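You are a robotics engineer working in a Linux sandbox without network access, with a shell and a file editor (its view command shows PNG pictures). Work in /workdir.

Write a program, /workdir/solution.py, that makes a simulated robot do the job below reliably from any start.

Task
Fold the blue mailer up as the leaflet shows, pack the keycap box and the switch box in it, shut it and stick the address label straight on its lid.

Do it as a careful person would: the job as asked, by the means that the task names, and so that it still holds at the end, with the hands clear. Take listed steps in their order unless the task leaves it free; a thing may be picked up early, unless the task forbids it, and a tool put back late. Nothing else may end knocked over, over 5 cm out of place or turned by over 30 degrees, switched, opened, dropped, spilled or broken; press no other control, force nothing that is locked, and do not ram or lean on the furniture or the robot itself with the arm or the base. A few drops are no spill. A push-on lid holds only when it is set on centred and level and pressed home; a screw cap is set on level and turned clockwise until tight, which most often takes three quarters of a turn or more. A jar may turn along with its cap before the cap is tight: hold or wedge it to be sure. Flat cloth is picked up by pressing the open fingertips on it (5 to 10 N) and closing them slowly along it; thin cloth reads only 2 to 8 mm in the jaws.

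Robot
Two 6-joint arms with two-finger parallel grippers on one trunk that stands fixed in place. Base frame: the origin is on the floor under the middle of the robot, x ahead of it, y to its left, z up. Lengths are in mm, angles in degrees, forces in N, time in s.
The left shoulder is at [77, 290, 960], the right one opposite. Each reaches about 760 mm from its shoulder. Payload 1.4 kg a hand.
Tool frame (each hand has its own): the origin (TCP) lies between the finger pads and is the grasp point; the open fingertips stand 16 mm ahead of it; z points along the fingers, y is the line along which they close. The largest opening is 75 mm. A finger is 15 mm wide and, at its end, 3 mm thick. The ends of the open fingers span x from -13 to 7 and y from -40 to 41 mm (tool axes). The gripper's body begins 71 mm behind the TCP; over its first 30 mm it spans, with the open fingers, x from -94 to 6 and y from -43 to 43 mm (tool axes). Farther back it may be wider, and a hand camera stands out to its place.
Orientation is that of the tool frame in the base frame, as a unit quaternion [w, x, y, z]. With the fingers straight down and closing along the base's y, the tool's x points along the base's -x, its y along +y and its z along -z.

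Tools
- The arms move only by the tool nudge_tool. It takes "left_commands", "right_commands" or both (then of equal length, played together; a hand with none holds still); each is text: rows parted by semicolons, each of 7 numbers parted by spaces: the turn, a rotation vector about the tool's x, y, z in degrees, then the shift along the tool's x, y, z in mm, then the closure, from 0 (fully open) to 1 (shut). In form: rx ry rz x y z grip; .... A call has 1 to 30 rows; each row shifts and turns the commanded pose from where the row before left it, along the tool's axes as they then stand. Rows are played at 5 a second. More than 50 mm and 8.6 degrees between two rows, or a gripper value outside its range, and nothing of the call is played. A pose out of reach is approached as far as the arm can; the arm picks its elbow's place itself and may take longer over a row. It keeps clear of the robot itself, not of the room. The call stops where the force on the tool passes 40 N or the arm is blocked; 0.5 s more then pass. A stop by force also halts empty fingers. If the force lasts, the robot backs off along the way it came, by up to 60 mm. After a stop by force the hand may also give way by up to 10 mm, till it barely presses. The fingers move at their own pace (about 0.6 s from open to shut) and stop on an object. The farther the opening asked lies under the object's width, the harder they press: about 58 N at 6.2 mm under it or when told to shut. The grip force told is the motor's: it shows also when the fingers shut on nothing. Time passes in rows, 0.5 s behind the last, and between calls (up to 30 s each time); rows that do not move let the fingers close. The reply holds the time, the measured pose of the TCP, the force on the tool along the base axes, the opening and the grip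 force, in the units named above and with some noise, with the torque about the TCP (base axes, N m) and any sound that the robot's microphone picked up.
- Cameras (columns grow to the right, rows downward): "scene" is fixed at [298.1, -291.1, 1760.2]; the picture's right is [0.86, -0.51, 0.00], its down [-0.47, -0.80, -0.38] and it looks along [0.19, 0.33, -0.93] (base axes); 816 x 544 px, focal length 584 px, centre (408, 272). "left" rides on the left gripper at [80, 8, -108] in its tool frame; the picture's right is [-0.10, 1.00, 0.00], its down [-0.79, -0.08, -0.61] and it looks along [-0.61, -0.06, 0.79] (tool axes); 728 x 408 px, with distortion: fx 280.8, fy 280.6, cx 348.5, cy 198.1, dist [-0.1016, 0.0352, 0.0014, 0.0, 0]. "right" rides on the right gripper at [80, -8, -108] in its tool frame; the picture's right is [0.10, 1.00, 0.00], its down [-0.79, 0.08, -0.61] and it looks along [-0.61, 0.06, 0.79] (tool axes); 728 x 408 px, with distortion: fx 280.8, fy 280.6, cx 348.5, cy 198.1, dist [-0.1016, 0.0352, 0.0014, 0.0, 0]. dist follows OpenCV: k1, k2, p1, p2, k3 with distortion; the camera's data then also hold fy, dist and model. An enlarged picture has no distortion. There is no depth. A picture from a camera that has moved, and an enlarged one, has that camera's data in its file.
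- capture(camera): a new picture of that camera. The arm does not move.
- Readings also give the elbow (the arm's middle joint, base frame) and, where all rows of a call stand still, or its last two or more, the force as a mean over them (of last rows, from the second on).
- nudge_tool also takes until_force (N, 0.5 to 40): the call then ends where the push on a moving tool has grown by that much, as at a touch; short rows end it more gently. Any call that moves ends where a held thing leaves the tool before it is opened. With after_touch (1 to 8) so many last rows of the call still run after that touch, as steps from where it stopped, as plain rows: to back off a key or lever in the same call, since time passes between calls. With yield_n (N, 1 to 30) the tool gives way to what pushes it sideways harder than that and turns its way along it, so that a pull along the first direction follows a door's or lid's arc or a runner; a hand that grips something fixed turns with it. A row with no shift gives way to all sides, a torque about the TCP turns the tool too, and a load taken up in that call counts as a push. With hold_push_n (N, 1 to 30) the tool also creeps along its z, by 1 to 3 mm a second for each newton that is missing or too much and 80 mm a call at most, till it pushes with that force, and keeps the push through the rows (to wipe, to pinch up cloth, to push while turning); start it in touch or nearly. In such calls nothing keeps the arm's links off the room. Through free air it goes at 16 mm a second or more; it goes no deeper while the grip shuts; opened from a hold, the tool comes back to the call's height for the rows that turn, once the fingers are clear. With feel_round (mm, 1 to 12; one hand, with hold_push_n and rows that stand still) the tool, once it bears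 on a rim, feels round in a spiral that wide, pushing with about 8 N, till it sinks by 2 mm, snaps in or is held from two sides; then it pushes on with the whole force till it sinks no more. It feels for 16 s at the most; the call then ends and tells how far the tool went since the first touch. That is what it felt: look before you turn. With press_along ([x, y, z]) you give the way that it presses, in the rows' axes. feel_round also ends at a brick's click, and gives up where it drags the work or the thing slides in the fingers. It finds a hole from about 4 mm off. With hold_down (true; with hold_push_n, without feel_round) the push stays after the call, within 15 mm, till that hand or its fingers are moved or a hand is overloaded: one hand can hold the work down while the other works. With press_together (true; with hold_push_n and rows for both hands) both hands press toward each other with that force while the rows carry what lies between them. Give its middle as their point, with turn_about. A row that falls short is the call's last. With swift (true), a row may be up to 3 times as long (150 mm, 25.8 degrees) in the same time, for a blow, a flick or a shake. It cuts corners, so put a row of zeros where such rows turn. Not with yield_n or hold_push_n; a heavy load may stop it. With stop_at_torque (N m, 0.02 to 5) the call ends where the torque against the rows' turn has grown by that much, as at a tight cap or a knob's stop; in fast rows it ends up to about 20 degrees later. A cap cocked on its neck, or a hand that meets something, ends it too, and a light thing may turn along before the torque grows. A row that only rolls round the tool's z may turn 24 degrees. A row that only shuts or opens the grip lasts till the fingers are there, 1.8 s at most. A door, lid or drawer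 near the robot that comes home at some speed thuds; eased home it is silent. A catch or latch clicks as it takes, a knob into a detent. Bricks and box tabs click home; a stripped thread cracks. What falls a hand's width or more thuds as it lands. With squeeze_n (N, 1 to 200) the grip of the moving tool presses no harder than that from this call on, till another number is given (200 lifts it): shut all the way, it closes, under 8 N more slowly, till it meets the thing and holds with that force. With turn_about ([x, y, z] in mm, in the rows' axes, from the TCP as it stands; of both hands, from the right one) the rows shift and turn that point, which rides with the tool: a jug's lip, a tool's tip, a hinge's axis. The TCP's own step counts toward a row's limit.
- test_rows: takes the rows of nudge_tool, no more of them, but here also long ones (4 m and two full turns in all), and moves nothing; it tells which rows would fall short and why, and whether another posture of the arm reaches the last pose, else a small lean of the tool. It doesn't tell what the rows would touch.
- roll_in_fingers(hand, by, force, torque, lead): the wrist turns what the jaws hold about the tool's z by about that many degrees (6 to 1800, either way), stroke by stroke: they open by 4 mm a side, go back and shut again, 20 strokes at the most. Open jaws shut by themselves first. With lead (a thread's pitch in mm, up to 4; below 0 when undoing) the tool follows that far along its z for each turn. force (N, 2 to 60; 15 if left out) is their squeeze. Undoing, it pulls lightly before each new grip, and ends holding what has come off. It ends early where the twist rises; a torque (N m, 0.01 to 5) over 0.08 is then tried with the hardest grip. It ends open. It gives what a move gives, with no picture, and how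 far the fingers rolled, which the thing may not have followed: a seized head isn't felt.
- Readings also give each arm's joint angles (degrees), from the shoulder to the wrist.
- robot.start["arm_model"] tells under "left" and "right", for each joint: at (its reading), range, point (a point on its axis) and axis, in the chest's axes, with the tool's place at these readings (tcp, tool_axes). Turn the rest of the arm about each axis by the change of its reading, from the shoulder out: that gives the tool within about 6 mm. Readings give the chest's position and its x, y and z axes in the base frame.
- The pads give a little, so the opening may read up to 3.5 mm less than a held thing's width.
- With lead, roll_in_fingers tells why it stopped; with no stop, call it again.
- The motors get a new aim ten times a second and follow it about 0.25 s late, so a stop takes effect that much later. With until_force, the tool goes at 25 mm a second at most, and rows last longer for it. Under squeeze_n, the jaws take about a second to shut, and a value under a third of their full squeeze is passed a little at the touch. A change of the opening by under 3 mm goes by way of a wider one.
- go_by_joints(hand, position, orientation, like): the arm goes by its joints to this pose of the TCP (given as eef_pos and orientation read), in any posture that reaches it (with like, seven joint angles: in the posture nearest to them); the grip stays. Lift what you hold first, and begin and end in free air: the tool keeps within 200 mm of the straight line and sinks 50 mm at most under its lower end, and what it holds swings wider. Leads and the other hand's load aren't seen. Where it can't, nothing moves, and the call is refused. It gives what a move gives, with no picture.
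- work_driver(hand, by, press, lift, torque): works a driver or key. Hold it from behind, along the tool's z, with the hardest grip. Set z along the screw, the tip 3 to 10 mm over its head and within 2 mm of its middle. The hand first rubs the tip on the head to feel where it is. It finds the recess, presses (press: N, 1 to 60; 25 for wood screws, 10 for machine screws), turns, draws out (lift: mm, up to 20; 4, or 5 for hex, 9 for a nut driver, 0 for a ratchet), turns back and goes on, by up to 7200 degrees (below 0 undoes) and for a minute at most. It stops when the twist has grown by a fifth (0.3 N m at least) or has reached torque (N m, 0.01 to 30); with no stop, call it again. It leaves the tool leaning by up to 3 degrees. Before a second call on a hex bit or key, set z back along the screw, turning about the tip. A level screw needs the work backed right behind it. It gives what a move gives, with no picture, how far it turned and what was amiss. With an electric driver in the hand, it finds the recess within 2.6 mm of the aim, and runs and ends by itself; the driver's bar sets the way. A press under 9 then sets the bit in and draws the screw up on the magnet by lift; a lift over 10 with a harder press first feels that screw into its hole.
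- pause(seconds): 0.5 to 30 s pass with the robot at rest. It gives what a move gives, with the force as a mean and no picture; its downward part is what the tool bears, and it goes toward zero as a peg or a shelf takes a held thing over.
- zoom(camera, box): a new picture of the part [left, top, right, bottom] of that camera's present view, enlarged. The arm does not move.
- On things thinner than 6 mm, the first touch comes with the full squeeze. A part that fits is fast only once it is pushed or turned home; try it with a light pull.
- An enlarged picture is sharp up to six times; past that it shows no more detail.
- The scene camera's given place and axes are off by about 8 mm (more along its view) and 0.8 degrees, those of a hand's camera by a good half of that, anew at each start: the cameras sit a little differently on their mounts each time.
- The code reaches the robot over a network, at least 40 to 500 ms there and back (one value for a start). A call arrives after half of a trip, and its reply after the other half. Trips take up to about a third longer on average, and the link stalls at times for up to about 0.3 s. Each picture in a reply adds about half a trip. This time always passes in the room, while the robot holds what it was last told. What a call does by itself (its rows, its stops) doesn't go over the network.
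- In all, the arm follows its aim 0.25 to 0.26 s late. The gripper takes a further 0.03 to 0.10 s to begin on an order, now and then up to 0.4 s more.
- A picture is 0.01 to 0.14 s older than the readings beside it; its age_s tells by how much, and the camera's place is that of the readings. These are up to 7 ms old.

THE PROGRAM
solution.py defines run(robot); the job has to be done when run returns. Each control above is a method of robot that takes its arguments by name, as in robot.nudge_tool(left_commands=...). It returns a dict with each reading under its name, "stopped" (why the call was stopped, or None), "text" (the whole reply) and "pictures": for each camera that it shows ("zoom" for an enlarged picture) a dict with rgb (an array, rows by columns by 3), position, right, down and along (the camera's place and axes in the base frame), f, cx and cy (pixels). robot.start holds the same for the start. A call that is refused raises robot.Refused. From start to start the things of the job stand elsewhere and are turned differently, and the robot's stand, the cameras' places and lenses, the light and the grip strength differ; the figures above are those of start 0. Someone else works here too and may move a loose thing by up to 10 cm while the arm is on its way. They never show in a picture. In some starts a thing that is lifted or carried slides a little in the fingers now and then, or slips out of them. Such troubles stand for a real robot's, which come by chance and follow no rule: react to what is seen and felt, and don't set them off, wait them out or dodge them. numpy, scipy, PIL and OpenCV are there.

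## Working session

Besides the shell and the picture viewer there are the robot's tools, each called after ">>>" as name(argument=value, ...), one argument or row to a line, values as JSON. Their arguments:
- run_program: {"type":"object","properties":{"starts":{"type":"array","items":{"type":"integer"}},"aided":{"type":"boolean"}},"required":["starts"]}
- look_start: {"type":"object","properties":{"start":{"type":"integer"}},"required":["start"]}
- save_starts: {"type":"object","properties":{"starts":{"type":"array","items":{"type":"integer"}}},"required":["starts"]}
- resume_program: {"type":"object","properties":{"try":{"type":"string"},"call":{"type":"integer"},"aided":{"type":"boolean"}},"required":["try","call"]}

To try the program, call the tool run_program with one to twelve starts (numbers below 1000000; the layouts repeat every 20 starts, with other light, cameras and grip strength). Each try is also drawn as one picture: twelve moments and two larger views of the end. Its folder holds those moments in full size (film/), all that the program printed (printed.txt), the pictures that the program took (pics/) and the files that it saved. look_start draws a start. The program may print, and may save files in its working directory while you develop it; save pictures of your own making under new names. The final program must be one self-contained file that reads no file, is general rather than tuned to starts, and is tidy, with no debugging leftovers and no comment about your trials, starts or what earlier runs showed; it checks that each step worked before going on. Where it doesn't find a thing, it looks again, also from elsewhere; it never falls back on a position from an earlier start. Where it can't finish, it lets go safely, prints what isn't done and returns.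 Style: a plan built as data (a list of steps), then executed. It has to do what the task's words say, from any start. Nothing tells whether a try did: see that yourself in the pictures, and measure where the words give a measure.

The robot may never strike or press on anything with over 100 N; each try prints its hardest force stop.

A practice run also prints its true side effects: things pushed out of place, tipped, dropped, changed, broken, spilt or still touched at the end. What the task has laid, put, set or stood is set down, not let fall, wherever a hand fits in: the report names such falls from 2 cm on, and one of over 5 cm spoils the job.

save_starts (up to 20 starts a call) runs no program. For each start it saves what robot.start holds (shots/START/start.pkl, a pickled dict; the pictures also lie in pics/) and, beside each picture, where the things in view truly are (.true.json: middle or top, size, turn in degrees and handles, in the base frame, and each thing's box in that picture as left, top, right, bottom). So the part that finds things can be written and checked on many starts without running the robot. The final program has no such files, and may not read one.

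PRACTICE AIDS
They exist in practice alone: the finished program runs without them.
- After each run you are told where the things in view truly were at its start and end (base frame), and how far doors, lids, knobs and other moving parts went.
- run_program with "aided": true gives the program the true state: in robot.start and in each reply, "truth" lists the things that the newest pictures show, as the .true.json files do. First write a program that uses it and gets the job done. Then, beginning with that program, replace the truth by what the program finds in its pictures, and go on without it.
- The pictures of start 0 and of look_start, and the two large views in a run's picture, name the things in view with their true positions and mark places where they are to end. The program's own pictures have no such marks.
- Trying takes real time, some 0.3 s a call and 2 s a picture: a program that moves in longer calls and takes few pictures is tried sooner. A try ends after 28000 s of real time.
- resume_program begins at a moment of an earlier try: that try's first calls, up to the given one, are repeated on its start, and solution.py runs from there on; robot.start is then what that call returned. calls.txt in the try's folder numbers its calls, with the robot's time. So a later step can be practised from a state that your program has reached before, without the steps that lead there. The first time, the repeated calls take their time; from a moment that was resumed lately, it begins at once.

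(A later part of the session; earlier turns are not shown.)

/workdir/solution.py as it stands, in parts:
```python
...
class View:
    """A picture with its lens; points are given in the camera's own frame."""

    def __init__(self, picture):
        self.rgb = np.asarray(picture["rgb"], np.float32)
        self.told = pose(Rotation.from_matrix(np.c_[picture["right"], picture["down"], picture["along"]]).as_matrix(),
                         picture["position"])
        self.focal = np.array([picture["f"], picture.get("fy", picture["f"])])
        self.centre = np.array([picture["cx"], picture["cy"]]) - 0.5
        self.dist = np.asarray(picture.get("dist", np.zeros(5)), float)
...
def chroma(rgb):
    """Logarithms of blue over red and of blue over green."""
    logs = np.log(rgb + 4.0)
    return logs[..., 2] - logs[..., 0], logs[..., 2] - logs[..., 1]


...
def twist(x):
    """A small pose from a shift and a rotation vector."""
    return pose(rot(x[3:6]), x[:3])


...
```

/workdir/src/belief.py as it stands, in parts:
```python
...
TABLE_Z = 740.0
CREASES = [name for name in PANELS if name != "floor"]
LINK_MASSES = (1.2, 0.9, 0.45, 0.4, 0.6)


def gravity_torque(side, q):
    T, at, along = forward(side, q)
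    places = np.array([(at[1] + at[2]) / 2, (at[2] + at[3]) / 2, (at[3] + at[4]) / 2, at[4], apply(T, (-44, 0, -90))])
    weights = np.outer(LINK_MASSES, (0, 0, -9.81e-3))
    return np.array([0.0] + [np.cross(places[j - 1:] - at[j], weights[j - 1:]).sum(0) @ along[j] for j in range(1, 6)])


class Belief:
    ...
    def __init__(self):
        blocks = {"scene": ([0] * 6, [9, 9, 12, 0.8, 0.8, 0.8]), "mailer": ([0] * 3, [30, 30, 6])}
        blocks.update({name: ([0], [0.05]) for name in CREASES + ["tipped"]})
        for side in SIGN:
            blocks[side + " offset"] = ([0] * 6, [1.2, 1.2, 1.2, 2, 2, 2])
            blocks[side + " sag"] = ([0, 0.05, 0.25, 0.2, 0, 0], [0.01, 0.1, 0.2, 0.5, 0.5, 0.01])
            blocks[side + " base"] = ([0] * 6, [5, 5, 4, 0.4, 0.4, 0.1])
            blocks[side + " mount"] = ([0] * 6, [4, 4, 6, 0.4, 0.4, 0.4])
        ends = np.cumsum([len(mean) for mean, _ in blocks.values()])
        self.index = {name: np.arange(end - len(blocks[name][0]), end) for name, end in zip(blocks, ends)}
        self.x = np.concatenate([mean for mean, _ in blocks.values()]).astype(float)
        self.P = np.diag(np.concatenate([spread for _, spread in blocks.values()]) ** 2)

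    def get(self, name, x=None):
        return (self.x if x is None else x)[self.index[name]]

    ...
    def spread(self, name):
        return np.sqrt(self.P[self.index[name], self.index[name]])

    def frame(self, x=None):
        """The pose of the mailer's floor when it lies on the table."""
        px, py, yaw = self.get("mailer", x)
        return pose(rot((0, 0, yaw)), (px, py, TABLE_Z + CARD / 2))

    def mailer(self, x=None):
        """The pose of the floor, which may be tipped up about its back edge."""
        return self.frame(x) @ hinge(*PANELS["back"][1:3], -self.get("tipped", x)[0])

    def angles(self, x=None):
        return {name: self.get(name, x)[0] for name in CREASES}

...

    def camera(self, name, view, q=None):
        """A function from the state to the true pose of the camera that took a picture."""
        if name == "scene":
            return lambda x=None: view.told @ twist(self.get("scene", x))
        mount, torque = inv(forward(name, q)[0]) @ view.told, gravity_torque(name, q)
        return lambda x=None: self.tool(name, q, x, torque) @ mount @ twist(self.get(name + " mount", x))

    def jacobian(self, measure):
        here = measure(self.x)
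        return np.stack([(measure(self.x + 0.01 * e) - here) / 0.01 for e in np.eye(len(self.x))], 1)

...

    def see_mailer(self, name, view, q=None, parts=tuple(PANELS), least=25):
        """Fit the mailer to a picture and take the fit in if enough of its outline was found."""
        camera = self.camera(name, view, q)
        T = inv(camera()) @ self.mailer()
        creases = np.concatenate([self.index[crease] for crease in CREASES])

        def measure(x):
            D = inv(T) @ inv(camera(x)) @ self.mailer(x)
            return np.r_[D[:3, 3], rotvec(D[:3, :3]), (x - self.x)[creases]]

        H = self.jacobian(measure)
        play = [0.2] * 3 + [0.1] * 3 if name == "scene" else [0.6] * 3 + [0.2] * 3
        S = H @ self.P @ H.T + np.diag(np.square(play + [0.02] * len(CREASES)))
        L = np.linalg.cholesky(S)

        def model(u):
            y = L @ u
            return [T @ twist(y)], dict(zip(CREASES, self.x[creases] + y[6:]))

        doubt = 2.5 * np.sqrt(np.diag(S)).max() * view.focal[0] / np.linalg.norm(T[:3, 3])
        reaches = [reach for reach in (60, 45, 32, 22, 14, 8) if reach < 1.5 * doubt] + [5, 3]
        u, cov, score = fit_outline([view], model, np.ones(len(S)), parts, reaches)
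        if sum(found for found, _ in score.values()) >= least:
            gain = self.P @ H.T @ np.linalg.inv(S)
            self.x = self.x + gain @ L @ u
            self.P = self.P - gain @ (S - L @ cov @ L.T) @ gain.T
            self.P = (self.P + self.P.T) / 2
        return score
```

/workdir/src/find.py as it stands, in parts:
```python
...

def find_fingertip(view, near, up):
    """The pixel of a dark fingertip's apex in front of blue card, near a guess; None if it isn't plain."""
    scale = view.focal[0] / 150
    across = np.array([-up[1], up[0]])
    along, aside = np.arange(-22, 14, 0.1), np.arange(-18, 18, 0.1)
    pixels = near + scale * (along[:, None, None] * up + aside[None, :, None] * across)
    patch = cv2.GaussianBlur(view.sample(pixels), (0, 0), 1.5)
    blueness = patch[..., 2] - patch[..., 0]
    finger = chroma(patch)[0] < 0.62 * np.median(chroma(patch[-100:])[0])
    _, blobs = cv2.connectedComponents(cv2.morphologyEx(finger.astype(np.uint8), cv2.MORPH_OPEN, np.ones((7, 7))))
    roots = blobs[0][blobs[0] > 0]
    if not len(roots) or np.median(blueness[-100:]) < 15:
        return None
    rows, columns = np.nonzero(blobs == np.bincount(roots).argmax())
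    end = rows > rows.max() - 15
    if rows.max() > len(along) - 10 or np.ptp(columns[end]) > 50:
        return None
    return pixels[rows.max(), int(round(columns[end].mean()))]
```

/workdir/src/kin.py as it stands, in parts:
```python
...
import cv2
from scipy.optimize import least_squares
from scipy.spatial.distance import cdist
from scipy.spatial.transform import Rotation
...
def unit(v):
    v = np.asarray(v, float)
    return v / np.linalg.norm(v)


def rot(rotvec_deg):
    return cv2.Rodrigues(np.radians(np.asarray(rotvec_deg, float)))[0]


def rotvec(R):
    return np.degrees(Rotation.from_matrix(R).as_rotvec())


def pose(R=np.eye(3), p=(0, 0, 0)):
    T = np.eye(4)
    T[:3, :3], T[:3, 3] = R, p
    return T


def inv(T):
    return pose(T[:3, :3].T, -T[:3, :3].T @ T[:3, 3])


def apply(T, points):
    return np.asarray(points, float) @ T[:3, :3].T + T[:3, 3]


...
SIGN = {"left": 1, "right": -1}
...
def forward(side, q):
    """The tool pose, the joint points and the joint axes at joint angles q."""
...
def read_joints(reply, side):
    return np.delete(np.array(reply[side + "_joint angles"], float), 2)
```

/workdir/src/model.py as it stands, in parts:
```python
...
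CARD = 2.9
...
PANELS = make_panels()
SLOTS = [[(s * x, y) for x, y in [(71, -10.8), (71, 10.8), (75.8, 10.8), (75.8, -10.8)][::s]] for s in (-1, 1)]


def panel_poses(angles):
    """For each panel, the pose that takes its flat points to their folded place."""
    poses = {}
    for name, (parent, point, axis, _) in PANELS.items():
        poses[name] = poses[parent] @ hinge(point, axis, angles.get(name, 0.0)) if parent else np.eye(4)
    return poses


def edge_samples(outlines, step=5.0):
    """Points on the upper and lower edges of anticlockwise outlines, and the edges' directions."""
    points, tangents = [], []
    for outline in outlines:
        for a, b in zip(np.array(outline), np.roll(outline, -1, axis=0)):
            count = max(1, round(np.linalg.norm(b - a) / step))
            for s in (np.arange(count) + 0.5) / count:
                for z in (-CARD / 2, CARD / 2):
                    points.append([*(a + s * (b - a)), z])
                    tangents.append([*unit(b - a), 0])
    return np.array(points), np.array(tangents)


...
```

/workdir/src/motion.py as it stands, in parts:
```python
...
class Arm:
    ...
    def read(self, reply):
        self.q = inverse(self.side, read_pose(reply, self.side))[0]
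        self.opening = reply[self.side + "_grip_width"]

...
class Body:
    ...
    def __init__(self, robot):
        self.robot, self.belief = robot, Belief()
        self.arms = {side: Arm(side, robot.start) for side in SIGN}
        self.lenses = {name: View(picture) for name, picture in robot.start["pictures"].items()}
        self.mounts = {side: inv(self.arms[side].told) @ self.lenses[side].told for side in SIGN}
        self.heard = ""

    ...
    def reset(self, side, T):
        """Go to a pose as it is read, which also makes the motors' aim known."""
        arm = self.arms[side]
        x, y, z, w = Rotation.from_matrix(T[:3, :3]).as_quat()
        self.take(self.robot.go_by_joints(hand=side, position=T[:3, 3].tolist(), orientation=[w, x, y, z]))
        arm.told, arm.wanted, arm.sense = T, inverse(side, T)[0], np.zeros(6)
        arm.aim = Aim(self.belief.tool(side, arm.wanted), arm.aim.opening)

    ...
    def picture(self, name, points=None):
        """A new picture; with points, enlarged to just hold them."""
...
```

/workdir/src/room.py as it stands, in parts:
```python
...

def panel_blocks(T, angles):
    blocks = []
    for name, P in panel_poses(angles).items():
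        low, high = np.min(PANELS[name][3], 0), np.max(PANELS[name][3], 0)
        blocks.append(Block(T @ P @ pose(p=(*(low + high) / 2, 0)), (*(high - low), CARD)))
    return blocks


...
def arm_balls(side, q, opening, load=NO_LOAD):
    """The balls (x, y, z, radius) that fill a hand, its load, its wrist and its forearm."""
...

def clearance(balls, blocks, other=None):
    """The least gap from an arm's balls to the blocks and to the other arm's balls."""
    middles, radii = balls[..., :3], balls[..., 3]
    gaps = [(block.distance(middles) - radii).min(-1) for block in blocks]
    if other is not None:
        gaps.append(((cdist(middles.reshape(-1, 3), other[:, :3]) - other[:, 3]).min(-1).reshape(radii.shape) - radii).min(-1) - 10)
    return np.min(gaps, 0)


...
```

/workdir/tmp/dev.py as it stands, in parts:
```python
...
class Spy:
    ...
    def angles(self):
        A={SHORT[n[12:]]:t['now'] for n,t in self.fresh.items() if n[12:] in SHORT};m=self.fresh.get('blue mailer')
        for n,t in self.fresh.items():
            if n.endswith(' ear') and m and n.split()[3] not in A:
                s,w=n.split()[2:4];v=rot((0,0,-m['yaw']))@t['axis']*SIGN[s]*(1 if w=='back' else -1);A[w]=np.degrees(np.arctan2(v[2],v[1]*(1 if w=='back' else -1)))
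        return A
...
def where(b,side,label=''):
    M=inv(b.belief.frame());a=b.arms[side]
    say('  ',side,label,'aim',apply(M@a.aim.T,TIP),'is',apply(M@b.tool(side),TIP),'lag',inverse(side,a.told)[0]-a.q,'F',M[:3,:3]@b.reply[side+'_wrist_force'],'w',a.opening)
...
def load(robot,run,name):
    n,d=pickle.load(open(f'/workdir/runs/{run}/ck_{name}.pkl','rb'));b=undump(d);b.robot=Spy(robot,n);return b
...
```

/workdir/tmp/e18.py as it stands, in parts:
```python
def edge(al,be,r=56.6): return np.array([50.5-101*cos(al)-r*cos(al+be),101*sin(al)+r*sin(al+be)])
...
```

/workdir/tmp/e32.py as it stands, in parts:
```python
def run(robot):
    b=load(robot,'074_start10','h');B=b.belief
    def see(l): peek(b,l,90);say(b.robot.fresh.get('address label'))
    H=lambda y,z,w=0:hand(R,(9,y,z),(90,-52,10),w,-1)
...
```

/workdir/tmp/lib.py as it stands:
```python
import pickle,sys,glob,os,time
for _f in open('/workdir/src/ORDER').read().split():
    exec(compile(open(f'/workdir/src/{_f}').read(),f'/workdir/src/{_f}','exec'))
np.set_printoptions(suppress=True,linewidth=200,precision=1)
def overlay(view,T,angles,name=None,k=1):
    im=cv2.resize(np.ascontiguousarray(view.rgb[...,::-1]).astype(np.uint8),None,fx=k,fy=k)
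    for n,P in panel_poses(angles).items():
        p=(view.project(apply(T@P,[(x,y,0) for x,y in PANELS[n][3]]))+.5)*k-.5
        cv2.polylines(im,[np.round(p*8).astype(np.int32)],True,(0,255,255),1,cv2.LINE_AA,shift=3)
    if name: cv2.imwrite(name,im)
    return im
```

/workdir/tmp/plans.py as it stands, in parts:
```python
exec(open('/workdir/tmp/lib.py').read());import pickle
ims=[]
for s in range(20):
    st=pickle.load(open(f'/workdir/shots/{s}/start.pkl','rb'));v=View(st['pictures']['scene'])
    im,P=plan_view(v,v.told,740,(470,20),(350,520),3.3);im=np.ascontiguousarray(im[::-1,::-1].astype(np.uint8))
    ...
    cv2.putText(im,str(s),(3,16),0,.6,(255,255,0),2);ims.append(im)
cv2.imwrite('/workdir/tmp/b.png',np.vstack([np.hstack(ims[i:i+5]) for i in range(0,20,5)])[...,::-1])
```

```bash
cd /workdir && cp -r src tmp/src_old && python3 - <<'E'
s=open('src/model.py').read()
s=s.replace('''SLOTS = [[(s * x, y) for x, y in [(71, -10.8), (71, 10.8), (75.8, 10.8), (75.8, -10.8)][::s]] for s in (-1, 1)]
''','''CREASES = [name for name in PANELS if name != "floor"]
''')
s=s[:s.index('def edge_samples')]+'''def draw_blank():
    """A map of the flat blank in cells of half a millimetre; each holds its panel's number."""
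    cells = np.full((1200, 1200), 255, np.uint8)
    for number, panel in enumerate(PANELS.values()):
        cv2.fillPoly(cells, [np.round(np.array(panel[3]) * 2 + 600).astype(np.int32)], number)
    return cells


BLANK = draw_blank()


def panel_at(points):
    cells = np.clip(points[..., :2] * 2 + 600.5, 0, 1199).astype(int)
    return BLANK[cells[..., 1], cells[..., 0]]


def edge_samples(outline, step=5.0):
    """Pairs of points on both faces along an anticlockwise outline, the edge's direction, and whether it is a cut."""
    points, tangents = [], []
    for a, b in zip(np.array(outline), np.roll(outline, -1, axis=0)):
        count = max(1, round(np.linalg.norm(b - a) / step))
        for s in (np.arange(count) + 0.5) / count:
            for z in (-CARD / 2, CARD / 2):
                points.append([*(a + s * (b - a)), z])
                tangents.append([*unit(b - a), 0])
    return np.array(points), np.array(tangents), panel_at(points + np.cross(tangents, (0, 0, 1))) == 255


EDGES = {name: edge_samples(panel[3]) for name, panel in PANELS.items()}


def card_points(angles):
    """Points spread along all edges of the mailer."""
    return np.concatenate([apply(P, EDGES[name][0][::6]) for name, P in panel_poses(angles).items()])
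'''
open('src/model.py','w').write(s)
s=open('src/belief.py').read().replace('CREASES = [name for name in PANELS if name != "floor"]\n','').replace('CREASES + ["tipped"]','CREASES')
a=s.index('    def frame(');c=s.index('    def angles(')
s=s[:a]+'''    def mailer(self, x=None):
        return standing(self.get("mailer", x))

'''+s[c:]
s=s.replace('''def gravity_torque''','''def standing(site, height=CARD / 2):
    """The level pose over the table at a site: x, y and yaw."""
    return pose(rot((0, 0, site[2])), (site[0], site[1], TABLE_Z + height))


def site_of(T):
    return np.array([T[0, 3], T[1, 3], np.degrees(np.arctan2(T[1, 0], T[0, 0]))])


def gravity_torque''')
a=s.index('    def see_mailer(')
s=s[:a]+'''    def see_mailer(self, view):
        """Fit the mailer to a picture. The fit is taken in, and True is given, if enough of its edges were found."""
        camera = self.camera(view)
        T = inv(camera()) @ self.mailer()
        loose = [crease for crease in CREASES if self.spread(crease) > 0.3]
        creases = np.array([self.index[crease][0] for crease in loose], int)

        def measure(x):
            D = inv(T) @ inv(camera(x)) @ self.mailer(x)
            return np.r_[D[:3, 3], rotvec(D[:3, :3]), (x - self.x)[creases]]

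        H = self.jacobian(measure)
        play = [0.2] * 3 + [0.1] * 3 if view.name == "scene" else [0.6] * 3 + [0.2] * 3
        S = H @ self.P @ H.T + np.diag(np.square(play + [0.02] * len(loose)))
        L, angles = np.linalg.cholesky(S), self.angles()

        def model(u):
            y = L @ u
            return T @ twist(y), {**angles, **dict(zip(loose, self.x[creases] + y[6:]))}

        doubt = 2.5 * np.sqrt(np.diag(S)).max() * view.focal[0] / np.linalg.norm(T[:3, 3])
        reaches = [reach for reach in (60, 45, 32, 22, 14, 8) if reach < 1.5 * doubt] + [5, 3]
        u, cov, self.fits = fit_outline(view, model, len(S), reaches)
        if self.fits.sum() < max(30, 0.5 * len(self.fits)):
            return False
        gain = self.P @ H.T @ np.linalg.inv(S)
        self.x = self.x + gain @ L @ u
        self.P = self.P - gain @ (S - L @ cov @ L.T) @ gain.T
        self.P = (self.P + self.P.T) / 2
        return True
'''
s=s.replace('''    def camera(self, name, view, q=None):
        """A function from the state to the true pose of the camera that took a picture."""
''','''    def camera(self, view):
        """A function from the state to the true pose of the camera that took a picture."""
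        name, q = view.name, view.q
''')
open('src/belief.py','w').write(s)
E
cat > src/vision.py <<'E'


# ---------------------------------------------------------------- pictures

WOOD = np.array([140.0, 120.0, 90.0])    # pictures are balanced so that the table has this colour


class View:
    """A picture with its lens; points are given in the camera's own frame."""

    def __init__(self, name, picture, q=None, gain=1.0):
        self.name, self.q = name, q
        self.rgb = (np.asarray(picture["rgb"]) * gain).astype(np.float32)
        self.told = pose(Rotation.from_matrix(np.c_[picture["right"], picture["down"], picture["along"]]).as_matrix(),
                         picture["position"])
        self.focal = np.array([picture["f"], picture.get("fy", picture["f"])])
        self.centre = np.array([picture["cx"], picture["cy"]]) - 0.5
        self.dist = np.asarray(picture.get("dist", np.zeros(5)), float)
        self.size = np.array(self.rgb.shape[1::-1])
        self.open = np.ones(self.rgb.shape[:2], np.uint8)

    def project(self, points):
        points = np.asarray(points, float)
        xy = np.clip(points[..., :2] / np.maximum(points[..., 2:], 1.0), -3, 3)
        x, y = xy[..., 0], xy[..., 1]
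        k1, k2, p1, p2, k3 = self.dist
        r2 = np.minimum(x * x + y * y, 3.5)
        radial = 1 + r2 * (k1 + r2 * (k2 + r2 * k3))
        bent = np.stack([x * radial + 2 * p1 * x * y + p2 * (r2 + 2 * x * x),
                         y * radial + 2 * p2 * x * y + p1 * (r2 + 2 * y * y)], -1)
        return bent * self.focal + self.centre

    def sample(self, pixels, image=None):
        pixels = pixels.astype(np.float32)
        return cv2.remap(self.rgb if image is None else image, pixels[..., 0], pixels[..., 1], cv2.INTER_LINEAR)

    def shows(self, pixels):
        return self.sample(pixels, self.open) > 0

    def cover(self, middles, radii):
        """Mark what lies behind these balls as hidden."""
        ahead = middles[:, 2] > radii + 20
        for pixel, radius in zip(self.project(middles[ahead]), radii[ahead] * self.focal[0] / middles[ahead, 2]):
            cv2.circle(self.open, (int(pixel[0]), int(pixel[1])), int(radius) + 1, 0, -1)


def chroma(rgb):
    """Logarithms of blue over red and of blue over green."""
    logs = np.log(rgb + 4.0)
    return logs[..., 2] - logs[..., 0], logs[..., 2] - logs[..., 1]


def is_blue(rgb):
    over_red, over_green = chroma(rgb)
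    return (over_red > 0.42) & (over_green > 0.17)


def is_wood(rgb):
    over_red, over_green = chroma(rgb)
    return (over_red < -0.2) & (over_red > -1.0) & (over_green < -0.13) & (over_green - over_red < 0.4)


def is_teal(rgb):
    over_red, over_green = chroma(rgb)
    return (over_red - over_green > 0.4) & (over_green < 0.17) & (over_green > -0.3)


def is_orange(rgb):
    over_red, over_green = chroma(rgb)
    return (over_green - over_red > 0.38) & (over_red < -0.8)


def is_white(rgb):
    return (np.abs(chroma(rgb)[0]) < 0.25) & (rgb[..., 2] > 1.15 * WOOD[2])


def face_depths(eye, rays, poses):
    """For each panel, the multiple of each ray at which it meets the panel's near face; inf where it misses."""
    depths = []
    for number, P in enumerate(poses.values()):
        start, along = (eye - P[:3, 3]) @ P[:3, :3], rays @ P[:3, :3]
        depth = (np.sign(start[2]) * CARD / 2 - start[2]) / (along[..., 2] + 1e-9)
        depths.append(np.where((depth > 0) & (panel_at(start + depth[..., None] * along) == number), depth, np.inf))
    return np.array(depths)


def outline_points(view, T, angles, parts=tuple(PANELS)):
    """The edge samples at which the camera should see blue card end, against the table or a cut edge.

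    Gives their indices among the parts' samples, their pixels and the normals that point away from the blue.
    """
    poses, eye = panel_poses(angles), inv(T)[:3, 3]
    points = np.concatenate([apply(poses[name], EDGES[name][0]) for name in parts])
    tangents = np.concatenate([EDGES[name][1] @ poses[name][:3, :3].T for name in parts])
    cut = np.concatenate([EDGES[name][2] for name in parts])
    owner = np.repeat([list(PANELS).index(name) for name in parts], [len(EDGES[name][2]) for name in parts])
    rays = points - eye
    distance = np.linalg.norm(rays, axis=1)
    pixel = np.maximum(distance / view.focal[0], 0.3)
    across = np.cross(tangents, rays)
    square = np.linalg.norm(across, axis=1) / distance
    across /= (square * distance + 1e-9)[:, None]
    thickness = np.repeat(points[1::2] - points[::2], 2, axis=0)
    to_twin = (thickness * across).sum(1) * np.tile([1, -1], len(points) // 2)
    across *= np.where(to_twin < 0, -1, 1)[:, None]
    cut_shows = cut & ((np.cross(tangents, thickness) * rays).sum(1) < 0)

    depths = face_depths(eye, rays + np.array([-5, -2, 2, 5])[:, None, None] * pixel[:, None] * across, poses)
    blue = np.isfinite(depths).any(0)
    depths[owner, :, np.arange(len(points))] = np.inf
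    hidden = (1 - depths.min((0, 1))) * distance > 5
    on_cut = cut_shows & blue[:2].all(0) & ((np.abs(to_twin) > 3 * pixel) | ~blue[2:].any(0))
    on_rim = ~cut_shows & ~blue[:2].any(0) & (blue[3] | ~cut)

    here = view.project(apply(T, points))
    keep = np.flatnonzero((on_cut | on_rim) & ~hidden & (square > 0.3) & view.shows(here[None])[0])
    normals = view.project(apply(T, (points + across * np.where(on_cut, 1, -1)[:, None])[keep])) - here[keep]
    return keep, here[keep], normals / (np.linalg.norm(normals, axis=1, keepdims=True) + 1e-9)


def find_edges(view, pixels, normals, reach):
    """How far along each normal the nearest step from blue to brown lies; nan where there is none."""
    if not len(pixels):
        return np.zeros(0)
    steps = np.arange(-reach - 4, reach + 4.1, 0.5)
    line = pixels[:, None] + steps[:, None] * normals[:, None]
    line = sum(view.sample(line + aside * normals[:, None, ::-1] * (1, -1)) for aside in (-3, 0, 3)) / 3
    blue, brown, red = is_blue(line), chroma(line)[0] < -0.18, line[..., 0]
    count = len(steps) - 16

    def part(values, shift):
        return values[:, 8 + shift:8 + shift + count]

    low, mid, high = (part(red, shift + 2) - part(red, shift - 2) for shift in (-1, 0, 1))
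    good = ((part(blue, -8) | part(blue, -5)) & (part(brown, 8) | part(brown, 5) | part(brown, 3)) & (mid >= low) & (mid > high)
            & (mid > 0.3 * (part(red, 7) - part(red, -7))) & (mid > 8))
    shifts = steps[8:8 + count] + 0.25 * (high - low) / np.maximum(2 * mid - low - high, 1e-3)
    best = np.where(good, np.abs(shifts), np.inf).argmin(1)
    rows = np.arange(len(pixels))
    return np.where(good[rows, best], shifts[rows, best], np.nan)


def fit_outline(view, model, count, reaches):
    """Fit so many parameters with standard normal priors, so that the model's edges meet the picture's.

    model(x) gives the mailer's pose in the camera and the creases' angles.
    Gives x, its covariance, and for each edge sample whether it fits.
    """
    x = np.zeros(count)
    for reach in reaches:
        chosen, pixels, normals = outline_points(view, *model(x))
        targets = pixels + find_edges(view, pixels, normals, reach)[:, None] * normals

        def misses(x):
            T, angles = model(x)
            points = np.concatenate([apply(T @ P, EDGES[name][0]) for name, P in panel_poses(angles).items()])
            return np.nan_to_num(((view.project(points[chosen]) - targets) * normals).sum(1), nan=1e3)

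        miss = misses(x)
        J = np.stack([(misses(x + 0.01 * e) - miss) / 0.01 for e in np.eye(count)], 1)
        dx = np.zeros(count)
        for scale in np.array([1, 0.6, 0.4, 0.3, 0.25, 0.25]) * reach:
            weight = 1 / (1 + ((miss + J @ dx) / scale) ** 2) ** 2 / (2 * scale) ** 2
            H = J.T @ (J * weight[:, None]) + np.eye(count)
            dx = -np.linalg.solve(H, J.T @ (weight * miss) + x)
        x = x + dx
    return x, np.linalg.inv(H), np.abs(misses(x)) < 2


def scan_crease(view, T, angles, crease, candidates):
    """The candidate angle at which most edges of a panel and its ears are found; None if too few are at any."""
    parts = [name for name in PANELS if name == crease or name.endswith(crease + " ear")]
    reach = max(2, round(1.5 * view.focal[0] / np.linalg.norm(T[:3, 3])))
    scores = []
    for angle in candidates:
        found = np.isfinite(find_edges(view, *outline_points(view, T, {**angles, crease: angle}, parts)[1:], reach))
        scores.append(found.sum() - 0.4 * (~found).sum())
    smooth = np.convolve(scores, (0.25, 0.5, 0.25), "same")
    return candidates[smooth.argmax()] if max(scores) >= 4 else None


def twist(x):
    """A small pose from a shift and a rotation vector."""
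    return pose(rot(x[3:6]), x[:3])
E
python3 - <<'E'
s=open('/workdir/src/find.py').read()
s='''

# ---------------------------------------------------------------- finding things

BOXES = {"keycap box": ((46, 86, 17), is_teal), "switch box": ((42, 76, 17), is_orange)}
LABEL = (56, 80)
FEEDER = (120, 118, 75)
LABEL_TO_FEEDER = 43.0
WORKSPACE = (440.0, 10.0, -90.0)


def rectangle(width, depth, y=0.0, z=0.0):
    return np.array([(-1, -1, 0), (1, -1, 0), (1, 1, 0), (-1, 1, 0)]) * (width / 2, depth / 2, 0) + (0, y, z)


def cuboid(size):
    """The corners of a box that hangs below its frame's origin."""
    return np.r_[rectangle(*size[:2]), rectangle(*size[:2], z=-size[2])]


def plan_view(view, T, half, cell):
    """The picture redrawn on the xy plane of a pose in the camera (rows along y, columns along x), and where it is open."""
    y, x = np.mgrid[-half:half + 1, -half:half + 1] * cell
    points = apply(T, np.stack([x, y, 0 * x], -1))
    pixels = view.project(points)
    pixels[points[..., 2] < 0.45 * np.linalg.norm(points, axis=-1)] = -10
    return view.sample(pixels), view.shows(pixels)


def search(view, camera, guess, evidence, shapes, span, turns, cell, rim, ground=None):
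    """Slide and turn a thing in the plane of a guessed pose till it best matches the picture.

    evidence(rgb) is above 0 on the thing and below 0 off it; it is weighed on the shapes and on a rim or ground round them.
    Gives the pose and the match, which is 1 at best.
    """
    eye = apply(inv(guess), camera[:3, 3])

    def seen(shape, turn):
        points = shape @ rot((0, 0, turn)).T
        return (eye + (points - eye) * eye[2] / (eye[2] - points[:, 2:]))[:, :2] / cell

    everything = np.concatenate(shapes + ([] if ground is None else [ground]))
    width, slack = int(rim / cell + 0.5), int(span / cell)
    size = int(max(np.abs(seen(everything, turn)).max() for turn in turns)) + width + 1
    image, shown = plan_view(view, inv(camera) @ guess, size + slack, cell)
    weights = (evidence(image) * shown).astype(np.float32)
    best = (-np.inf,)
    for turn in turns:
        inside = np.zeros((2 * size + 1, 2 * size + 1), np.float32)
        for shape in shapes:
            cv2.fillConvexPoly(inside, cv2.convexHull(np.int32((seen(shape, turn) + size) * 16)), 1.0, shift=4)
        around = cv2.dilate(inside, np.ones((2 * width + 1, 2 * width + 1)))
        if ground is not None:
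            cv2.fillConvexPoly(around, np.int32(seen(ground, turn) + size), 1.0)
        around = np.maximum(around - inside, 0)
        match = cv2.matchTemplate(weights, (inside / inside.sum() - around / around.sum()) / 2, cv2.TM_CCORR)
        row, column = np.unravel_index(match.argmax(), match.shape)
        best = max(best, (match.max(), (column - slack) * cell, (row - slack) * cell, turn))
    return guess @ pose(rot((0, 0, best[3])), (best[1], best[2], 0)), best[0]


def refine(view, camera, guess, evidence, shapes):
    return search(view, camera, guess, evidence, shapes, 10, np.arange(-7, 8), 0.7, 5)


def find_mailer(view, camera, guess, angles, span, turns):
    shapes = [apply(P, EDGES[name][0]) for name, P in panel_poses(angles).items()]
    return search(view, camera, guess, lambda rgb: 1.0 * is_blue(rgb) - is_wood(rgb), shapes, span, turns, 5.0, 15)


def find_box(view, camera, guess, name, span):
    """The pose of a box's top and the match."""
    size, coloured = BOXES[name]

    def evidence(rgb):
        mask = coloured(rgb).astype(np.uint8)
        for contour in cv2.findContours(mask, cv2.RETR_EXTERNAL, cv2.CHAIN_APPROX_SIMPLE)[0]:
            cv2.fillConvexPoly(mask, cv2.convexHull(contour), 1)
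        return 2.0 * mask - 1

    rough = search(view, camera, guess, evidence, [cuboid(size)], span, np.arange(-90, 90, 7.5), 3.0, 9)[0]
    return refine(view, camera, rough, evidence, [cuboid(size)])


def find_label(view, camera, guess, span, turns, on_feeder=False):
    """The pose of the label and the match."""
    ground = rectangle(*FEEDER[:2], y=LABEL_TO_FEEDER) if on_feeder else None

    def paper(rgb):
        return np.where(is_white(rgb), 1.0, np.where(is_wood(rgb), -0.5, -1.0))

    def shine(rgb):
        return np.log(cv2.morphologyEx(rgb.min(-1), cv2.MORPH_CLOSE, np.ones((7, 7))) / WOOD[2] + 0.5)

    rough, match = search(view, camera, guess, paper, [rectangle(*LABEL)], span, turns, 3.0, 9, ground)
    return refine(view, camera, rough, lambda rgb: shine(rgb) - 0.5, [rectangle(*LABEL)])[0], match


'''+s[s.index('def find_fingertip'):]
open('/workdir/src/find.py','w').write(s)
s=open('/workdir/src/room.py').read()
s=s.replace('''def panel_blocks''','''class Clutter:
    """The table's top, and all on it that isn't bare wood, as high as one picture allows it to be."""

    HALF, CELL, LAYERS = 85, 8.0, 32

    def __init__(self, view, camera, known):
        self.frame = standing(WORKSPACE, 0)
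        planes = [inv(camera) @ self.frame @ pose(p=(0, 0, layer * self.CELL)) for layer in range(self.LAYERS)]
        image, shown = plan_view(view, planes[0], self.HALF, self.CELL)
        wood = cv2.morphologyEx((is_wood(image) & (chroma(image)[0] < -0.3) & shown).astype(np.uint8), cv2.MORPH_OPEN, np.ones((3, 3)))
        _, blobs, stats, _ = cv2.connectedComponentsWithStats(wood)
        top = np.zeros_like(wood)
        cv2.fillConvexPoly(top, cv2.convexHull(cv2.findNonZero(wood * (stats[blobs, cv2.CC_STAT_AREA] > 100))), 1)
        self.inland = (ndimage.distance_transform_edt(top) - ndimage.distance_transform_edt(1 - top)) * self.CELL
        for points in known:
            outline = cv2.convexHull(np.int32(view.project(apply(inv(camera), points))))
            cv2.drawContours(view.open, [outline], 0, 0, -1)
            cv2.drawContours(view.open, [outline], 0, 0, 9)
        layers = [plan_view(view, plane, self.HALF, self.CELL) for plane in planes]
        filled = np.logical_and.accumulate([~is_wood(image) & (shown | (layer > 0)) for layer, (image, shown) in enumerate(layers)])
        self.gaps = (ndimage.distance_transform_edt(~(filled & (self.inland > 20))) - 0.5) * self.CELL

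    def cells(self, points):
        return np.moveaxis(apply(inv(self.frame), points)[..., ::-1] / self.CELL + (0, self.HALF, self.HALF), -1, 0)

    def distance(self, points):
        above = np.maximum(points[..., 2] - TABLE_Z - self.LAYERS * self.CELL, 0)
        return ndimage.map_coordinates(self.gaps, self.cells(points), order=1, mode="nearest") + above

    def support(self, points):
        """How far inside the table's edge points lie."""
        return ndimage.map_coordinates(self.inland, self.cells(points)[1:], order=1, mode="nearest")


def panel_blocks''')
s=s.replace('''def clearance(''','''def shading_balls(side, q, opening):
    """Balls that cover all of an arm, as a camera sees it."""
    at = forward(side, q)[1]
    links = [(*(a + s * (b - a)), r) for a, b, r in ((at[1], at[2], 62), (at[2], at[3], 50)) for s in np.linspace(0, 1, 6)]
    return np.r_[arm_balls(side, q, opening) + (0, 0, 0, 5), links]


def clearance(''')
open('/workdir/src/room.py','w').write(s)
s=open('/workdir/src/kin.py').read().replace('from scipy.optimize import least_squares\n','from scipy import ndimage\n');open('/workdir/src/kin.py','w').write(s)
E
cat > tmp/t.py <<'E'
exec(open('/workdir/tmp/lib.py').read());import json
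ims=[]
for s in range(20):
    t0=time.time()
    st=pickle.load(open(f'/workdir/shots/{s}/start.pkl','rb'));v=View('scene',st['pictures']['scene']);C=v.told
    T={t['name']:t for t in json.load(open(f'/workdir/shots/{s}/pics/000_scene.true.json'))['things']}
    for k in SIGN:
        bl=shading_balls(k,read_joints(st,k),75);v.cover(apply(inv(C),bl[:,:3]),bl[:,3]+12)
    im,sh=plan_view(v,inv(C)@standing(WORKSPACE),40,5.);v.rgb*=(WOOD/np.median(im[sh&is_wood(im)],0)).astype(np.float32)
    M,m=find_mailer(v,C,standing(WORKSPACE),{},320,np.arange(-180,180,4));F={'blue mailer':(M,m)};known=[apply(M,EDGES[n][0]) for n in PANELS]
    for n in BOXES:
        F[n]=find_box(v,C,standing(WORKSPACE,17),n,450);known.append(apply(F[n][0],cuboid(BOXES[n][0])))
    F['address label']=find_label(v,C,standing(WORKSPACE,75),420,np.arange(-180,180,6),True);known.append(apply(F['address label'][0],cuboid(FEEDER)+(0,43,0)));known.append(apply(F['address label'][0],rectangle(*LABEL)))
    c=Clutter(v,C,known)
    print(s,*[f"{n[:3]} {m:.2f} {np.round((site_of(P)-(*T[n]['centre'][:2],T[n]['yaw'])+90)%180-90).astype(int) if n in T else ''}" for n,(P,m) in F.items()],round(time.time()-t0,1))
    im=plan_view(v,inv(C)@standing(WORKSPACE,0),170,4.)[0][:340,:340];h=cv2.resize((c.gaps<0).sum(0).astype(np.float32),(342,342),interpolation=0)[1:341,1:341];e=cv2.resize(c.inland,(342,342))[1:341,1:341]
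    im[h>0]=im[h>0]*.4+np.stack([150+0*h,h*4.5,0*h],-1)[h>0];im[abs(e)<5]=(0,255,0)
    im=np.ascontiguousarray(im[::-1][70:260,12:-12].clip(0,255).astype(np.uint8));cv2.putText(im,str(s),(3,16),0,.6,(255,255,255),2);ims.append(im)
cv2.imwrite('/workdir/tmp/b.png',np.vstack([np.hstack(ims[i:i+5]) for i in range(0,20,5)])[...,::-1])
E
python3 tmp/t.py
```

```text
0 blu 0.85 [ 18 -14   0] key 0.93 [ 18 -11   0] swi 0.89 [ 18 -17   0] add 0.85 [ 17 -15   0] 0.9
1 blu 0.62 [-6 -7  0] key 0.24 [81 77 50] swi 0.52 [-12 -11   0] add 0.57 [-83   7  79] 0.9
2 blu 0.77 [11  2  1] key 0.93 [10  2  1] swi 0.84 [ 9 11 -2] add 0.70 [ 45 -37 -59] 0.9
3 blu 0.65 [4 7 2] key 0.25 [ 53 -27  18] swi 0.62 [ 3 11  0] add 0.64 [ 21 -18 -20] 0.8
4 blu 0.48 [ 0 18  1] key 0.24 [77 77 84] swi 0.98 [ 0 16  0] add 0.86 [ 3 14  0] 0.8
5 blu 0.69 [  0 -19   1] key 0.89 [ -1 -17   2] swi 0.28 [ 32 -68 -16] add 0.87 [ -2 -18   1] 0.7
6 blu 0.71 [14 19 -1] key 0.38 [45 17 82] swi 0.95 [ 9 17  0] add 0.89 [10 15 -1] 0.6
7 blu 0.80 [ -4 -11   0] key 0.26 [39 37 24] swi 0.92 [-2 -7 -1] add 0.85 [-4 -8 -1] 0.6
8 blu 0.67 [ 0 19  2] key 0.41 [  9  30 -10] swi 0.96 [-1 12  0] add 0.87 [ 3 15 -1] 0.8
9 blu 0.41 [-12  -6  -1] key 0.31 [-12  -8  -1] swi 0.92 [-16  -5   0] add 0.70 [-63 -49  19] 0.6
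10 blu 0.68 [18  0 -2] key 0.25 [ 29 -76  22] swi 0.38 [15  0  4] add 0.66 [-69  52  -4] 0.6
11 blu 0.34 [13 -1  0] key 0.74 [19  4  0] swi 0.53 [  6 -10  -4] add 0.54 [-44 -47 -50] 0.8
12 blu 0.54 [ -4 -14  -2] key 0.88 [ -6 -18  -4] swi 0.56 [ -1 -18   2] add 0.85 [ -1 -15   0] 0.9
13 blu 0.54 [10 -3  1] key 0.24 [ 23 -36 -40] swi 0.37 [-46 -21  42] add 0.60 [-73  -3  75] 0.9
14 blu 0.60 [18 21 -2] key 0.26 [-30  12  29] swi 0.42 [15 18  0] add 0.65 [ 59 -36 -36] 0.8
15 blu 0.44 [-4  9 -2] key 0.25 [-51  41  80] swi 0.60 [-8  8 -1] add 0.64 [ 58 -17 -84] 0.6
16 blu 0.44 [ 0 11  0] key 0.90 [-2 14 -4] swi 0.89 [-2 15  0] add 0.81 [-3 14  0] 0.6
17 blu 0.49 [-16   7   0] key 0.90 [-15   5   2] swi 0.89 [-20   8  -2] add 0.69 [-19   9  -2] 0.6
18 blu 0.30 [  4 -20   1] key 0.24 [ 64 -79 -77] swi 0.24 [63 18 52] add 0.80 [ 3 -7  1] 0.6
19 blu 0.52 [ -8 -11   3] key 0.25 [69 54 72] swi 0.41 [-37 -22  78] add 0.63 [-90  69 -86] 0.6
```

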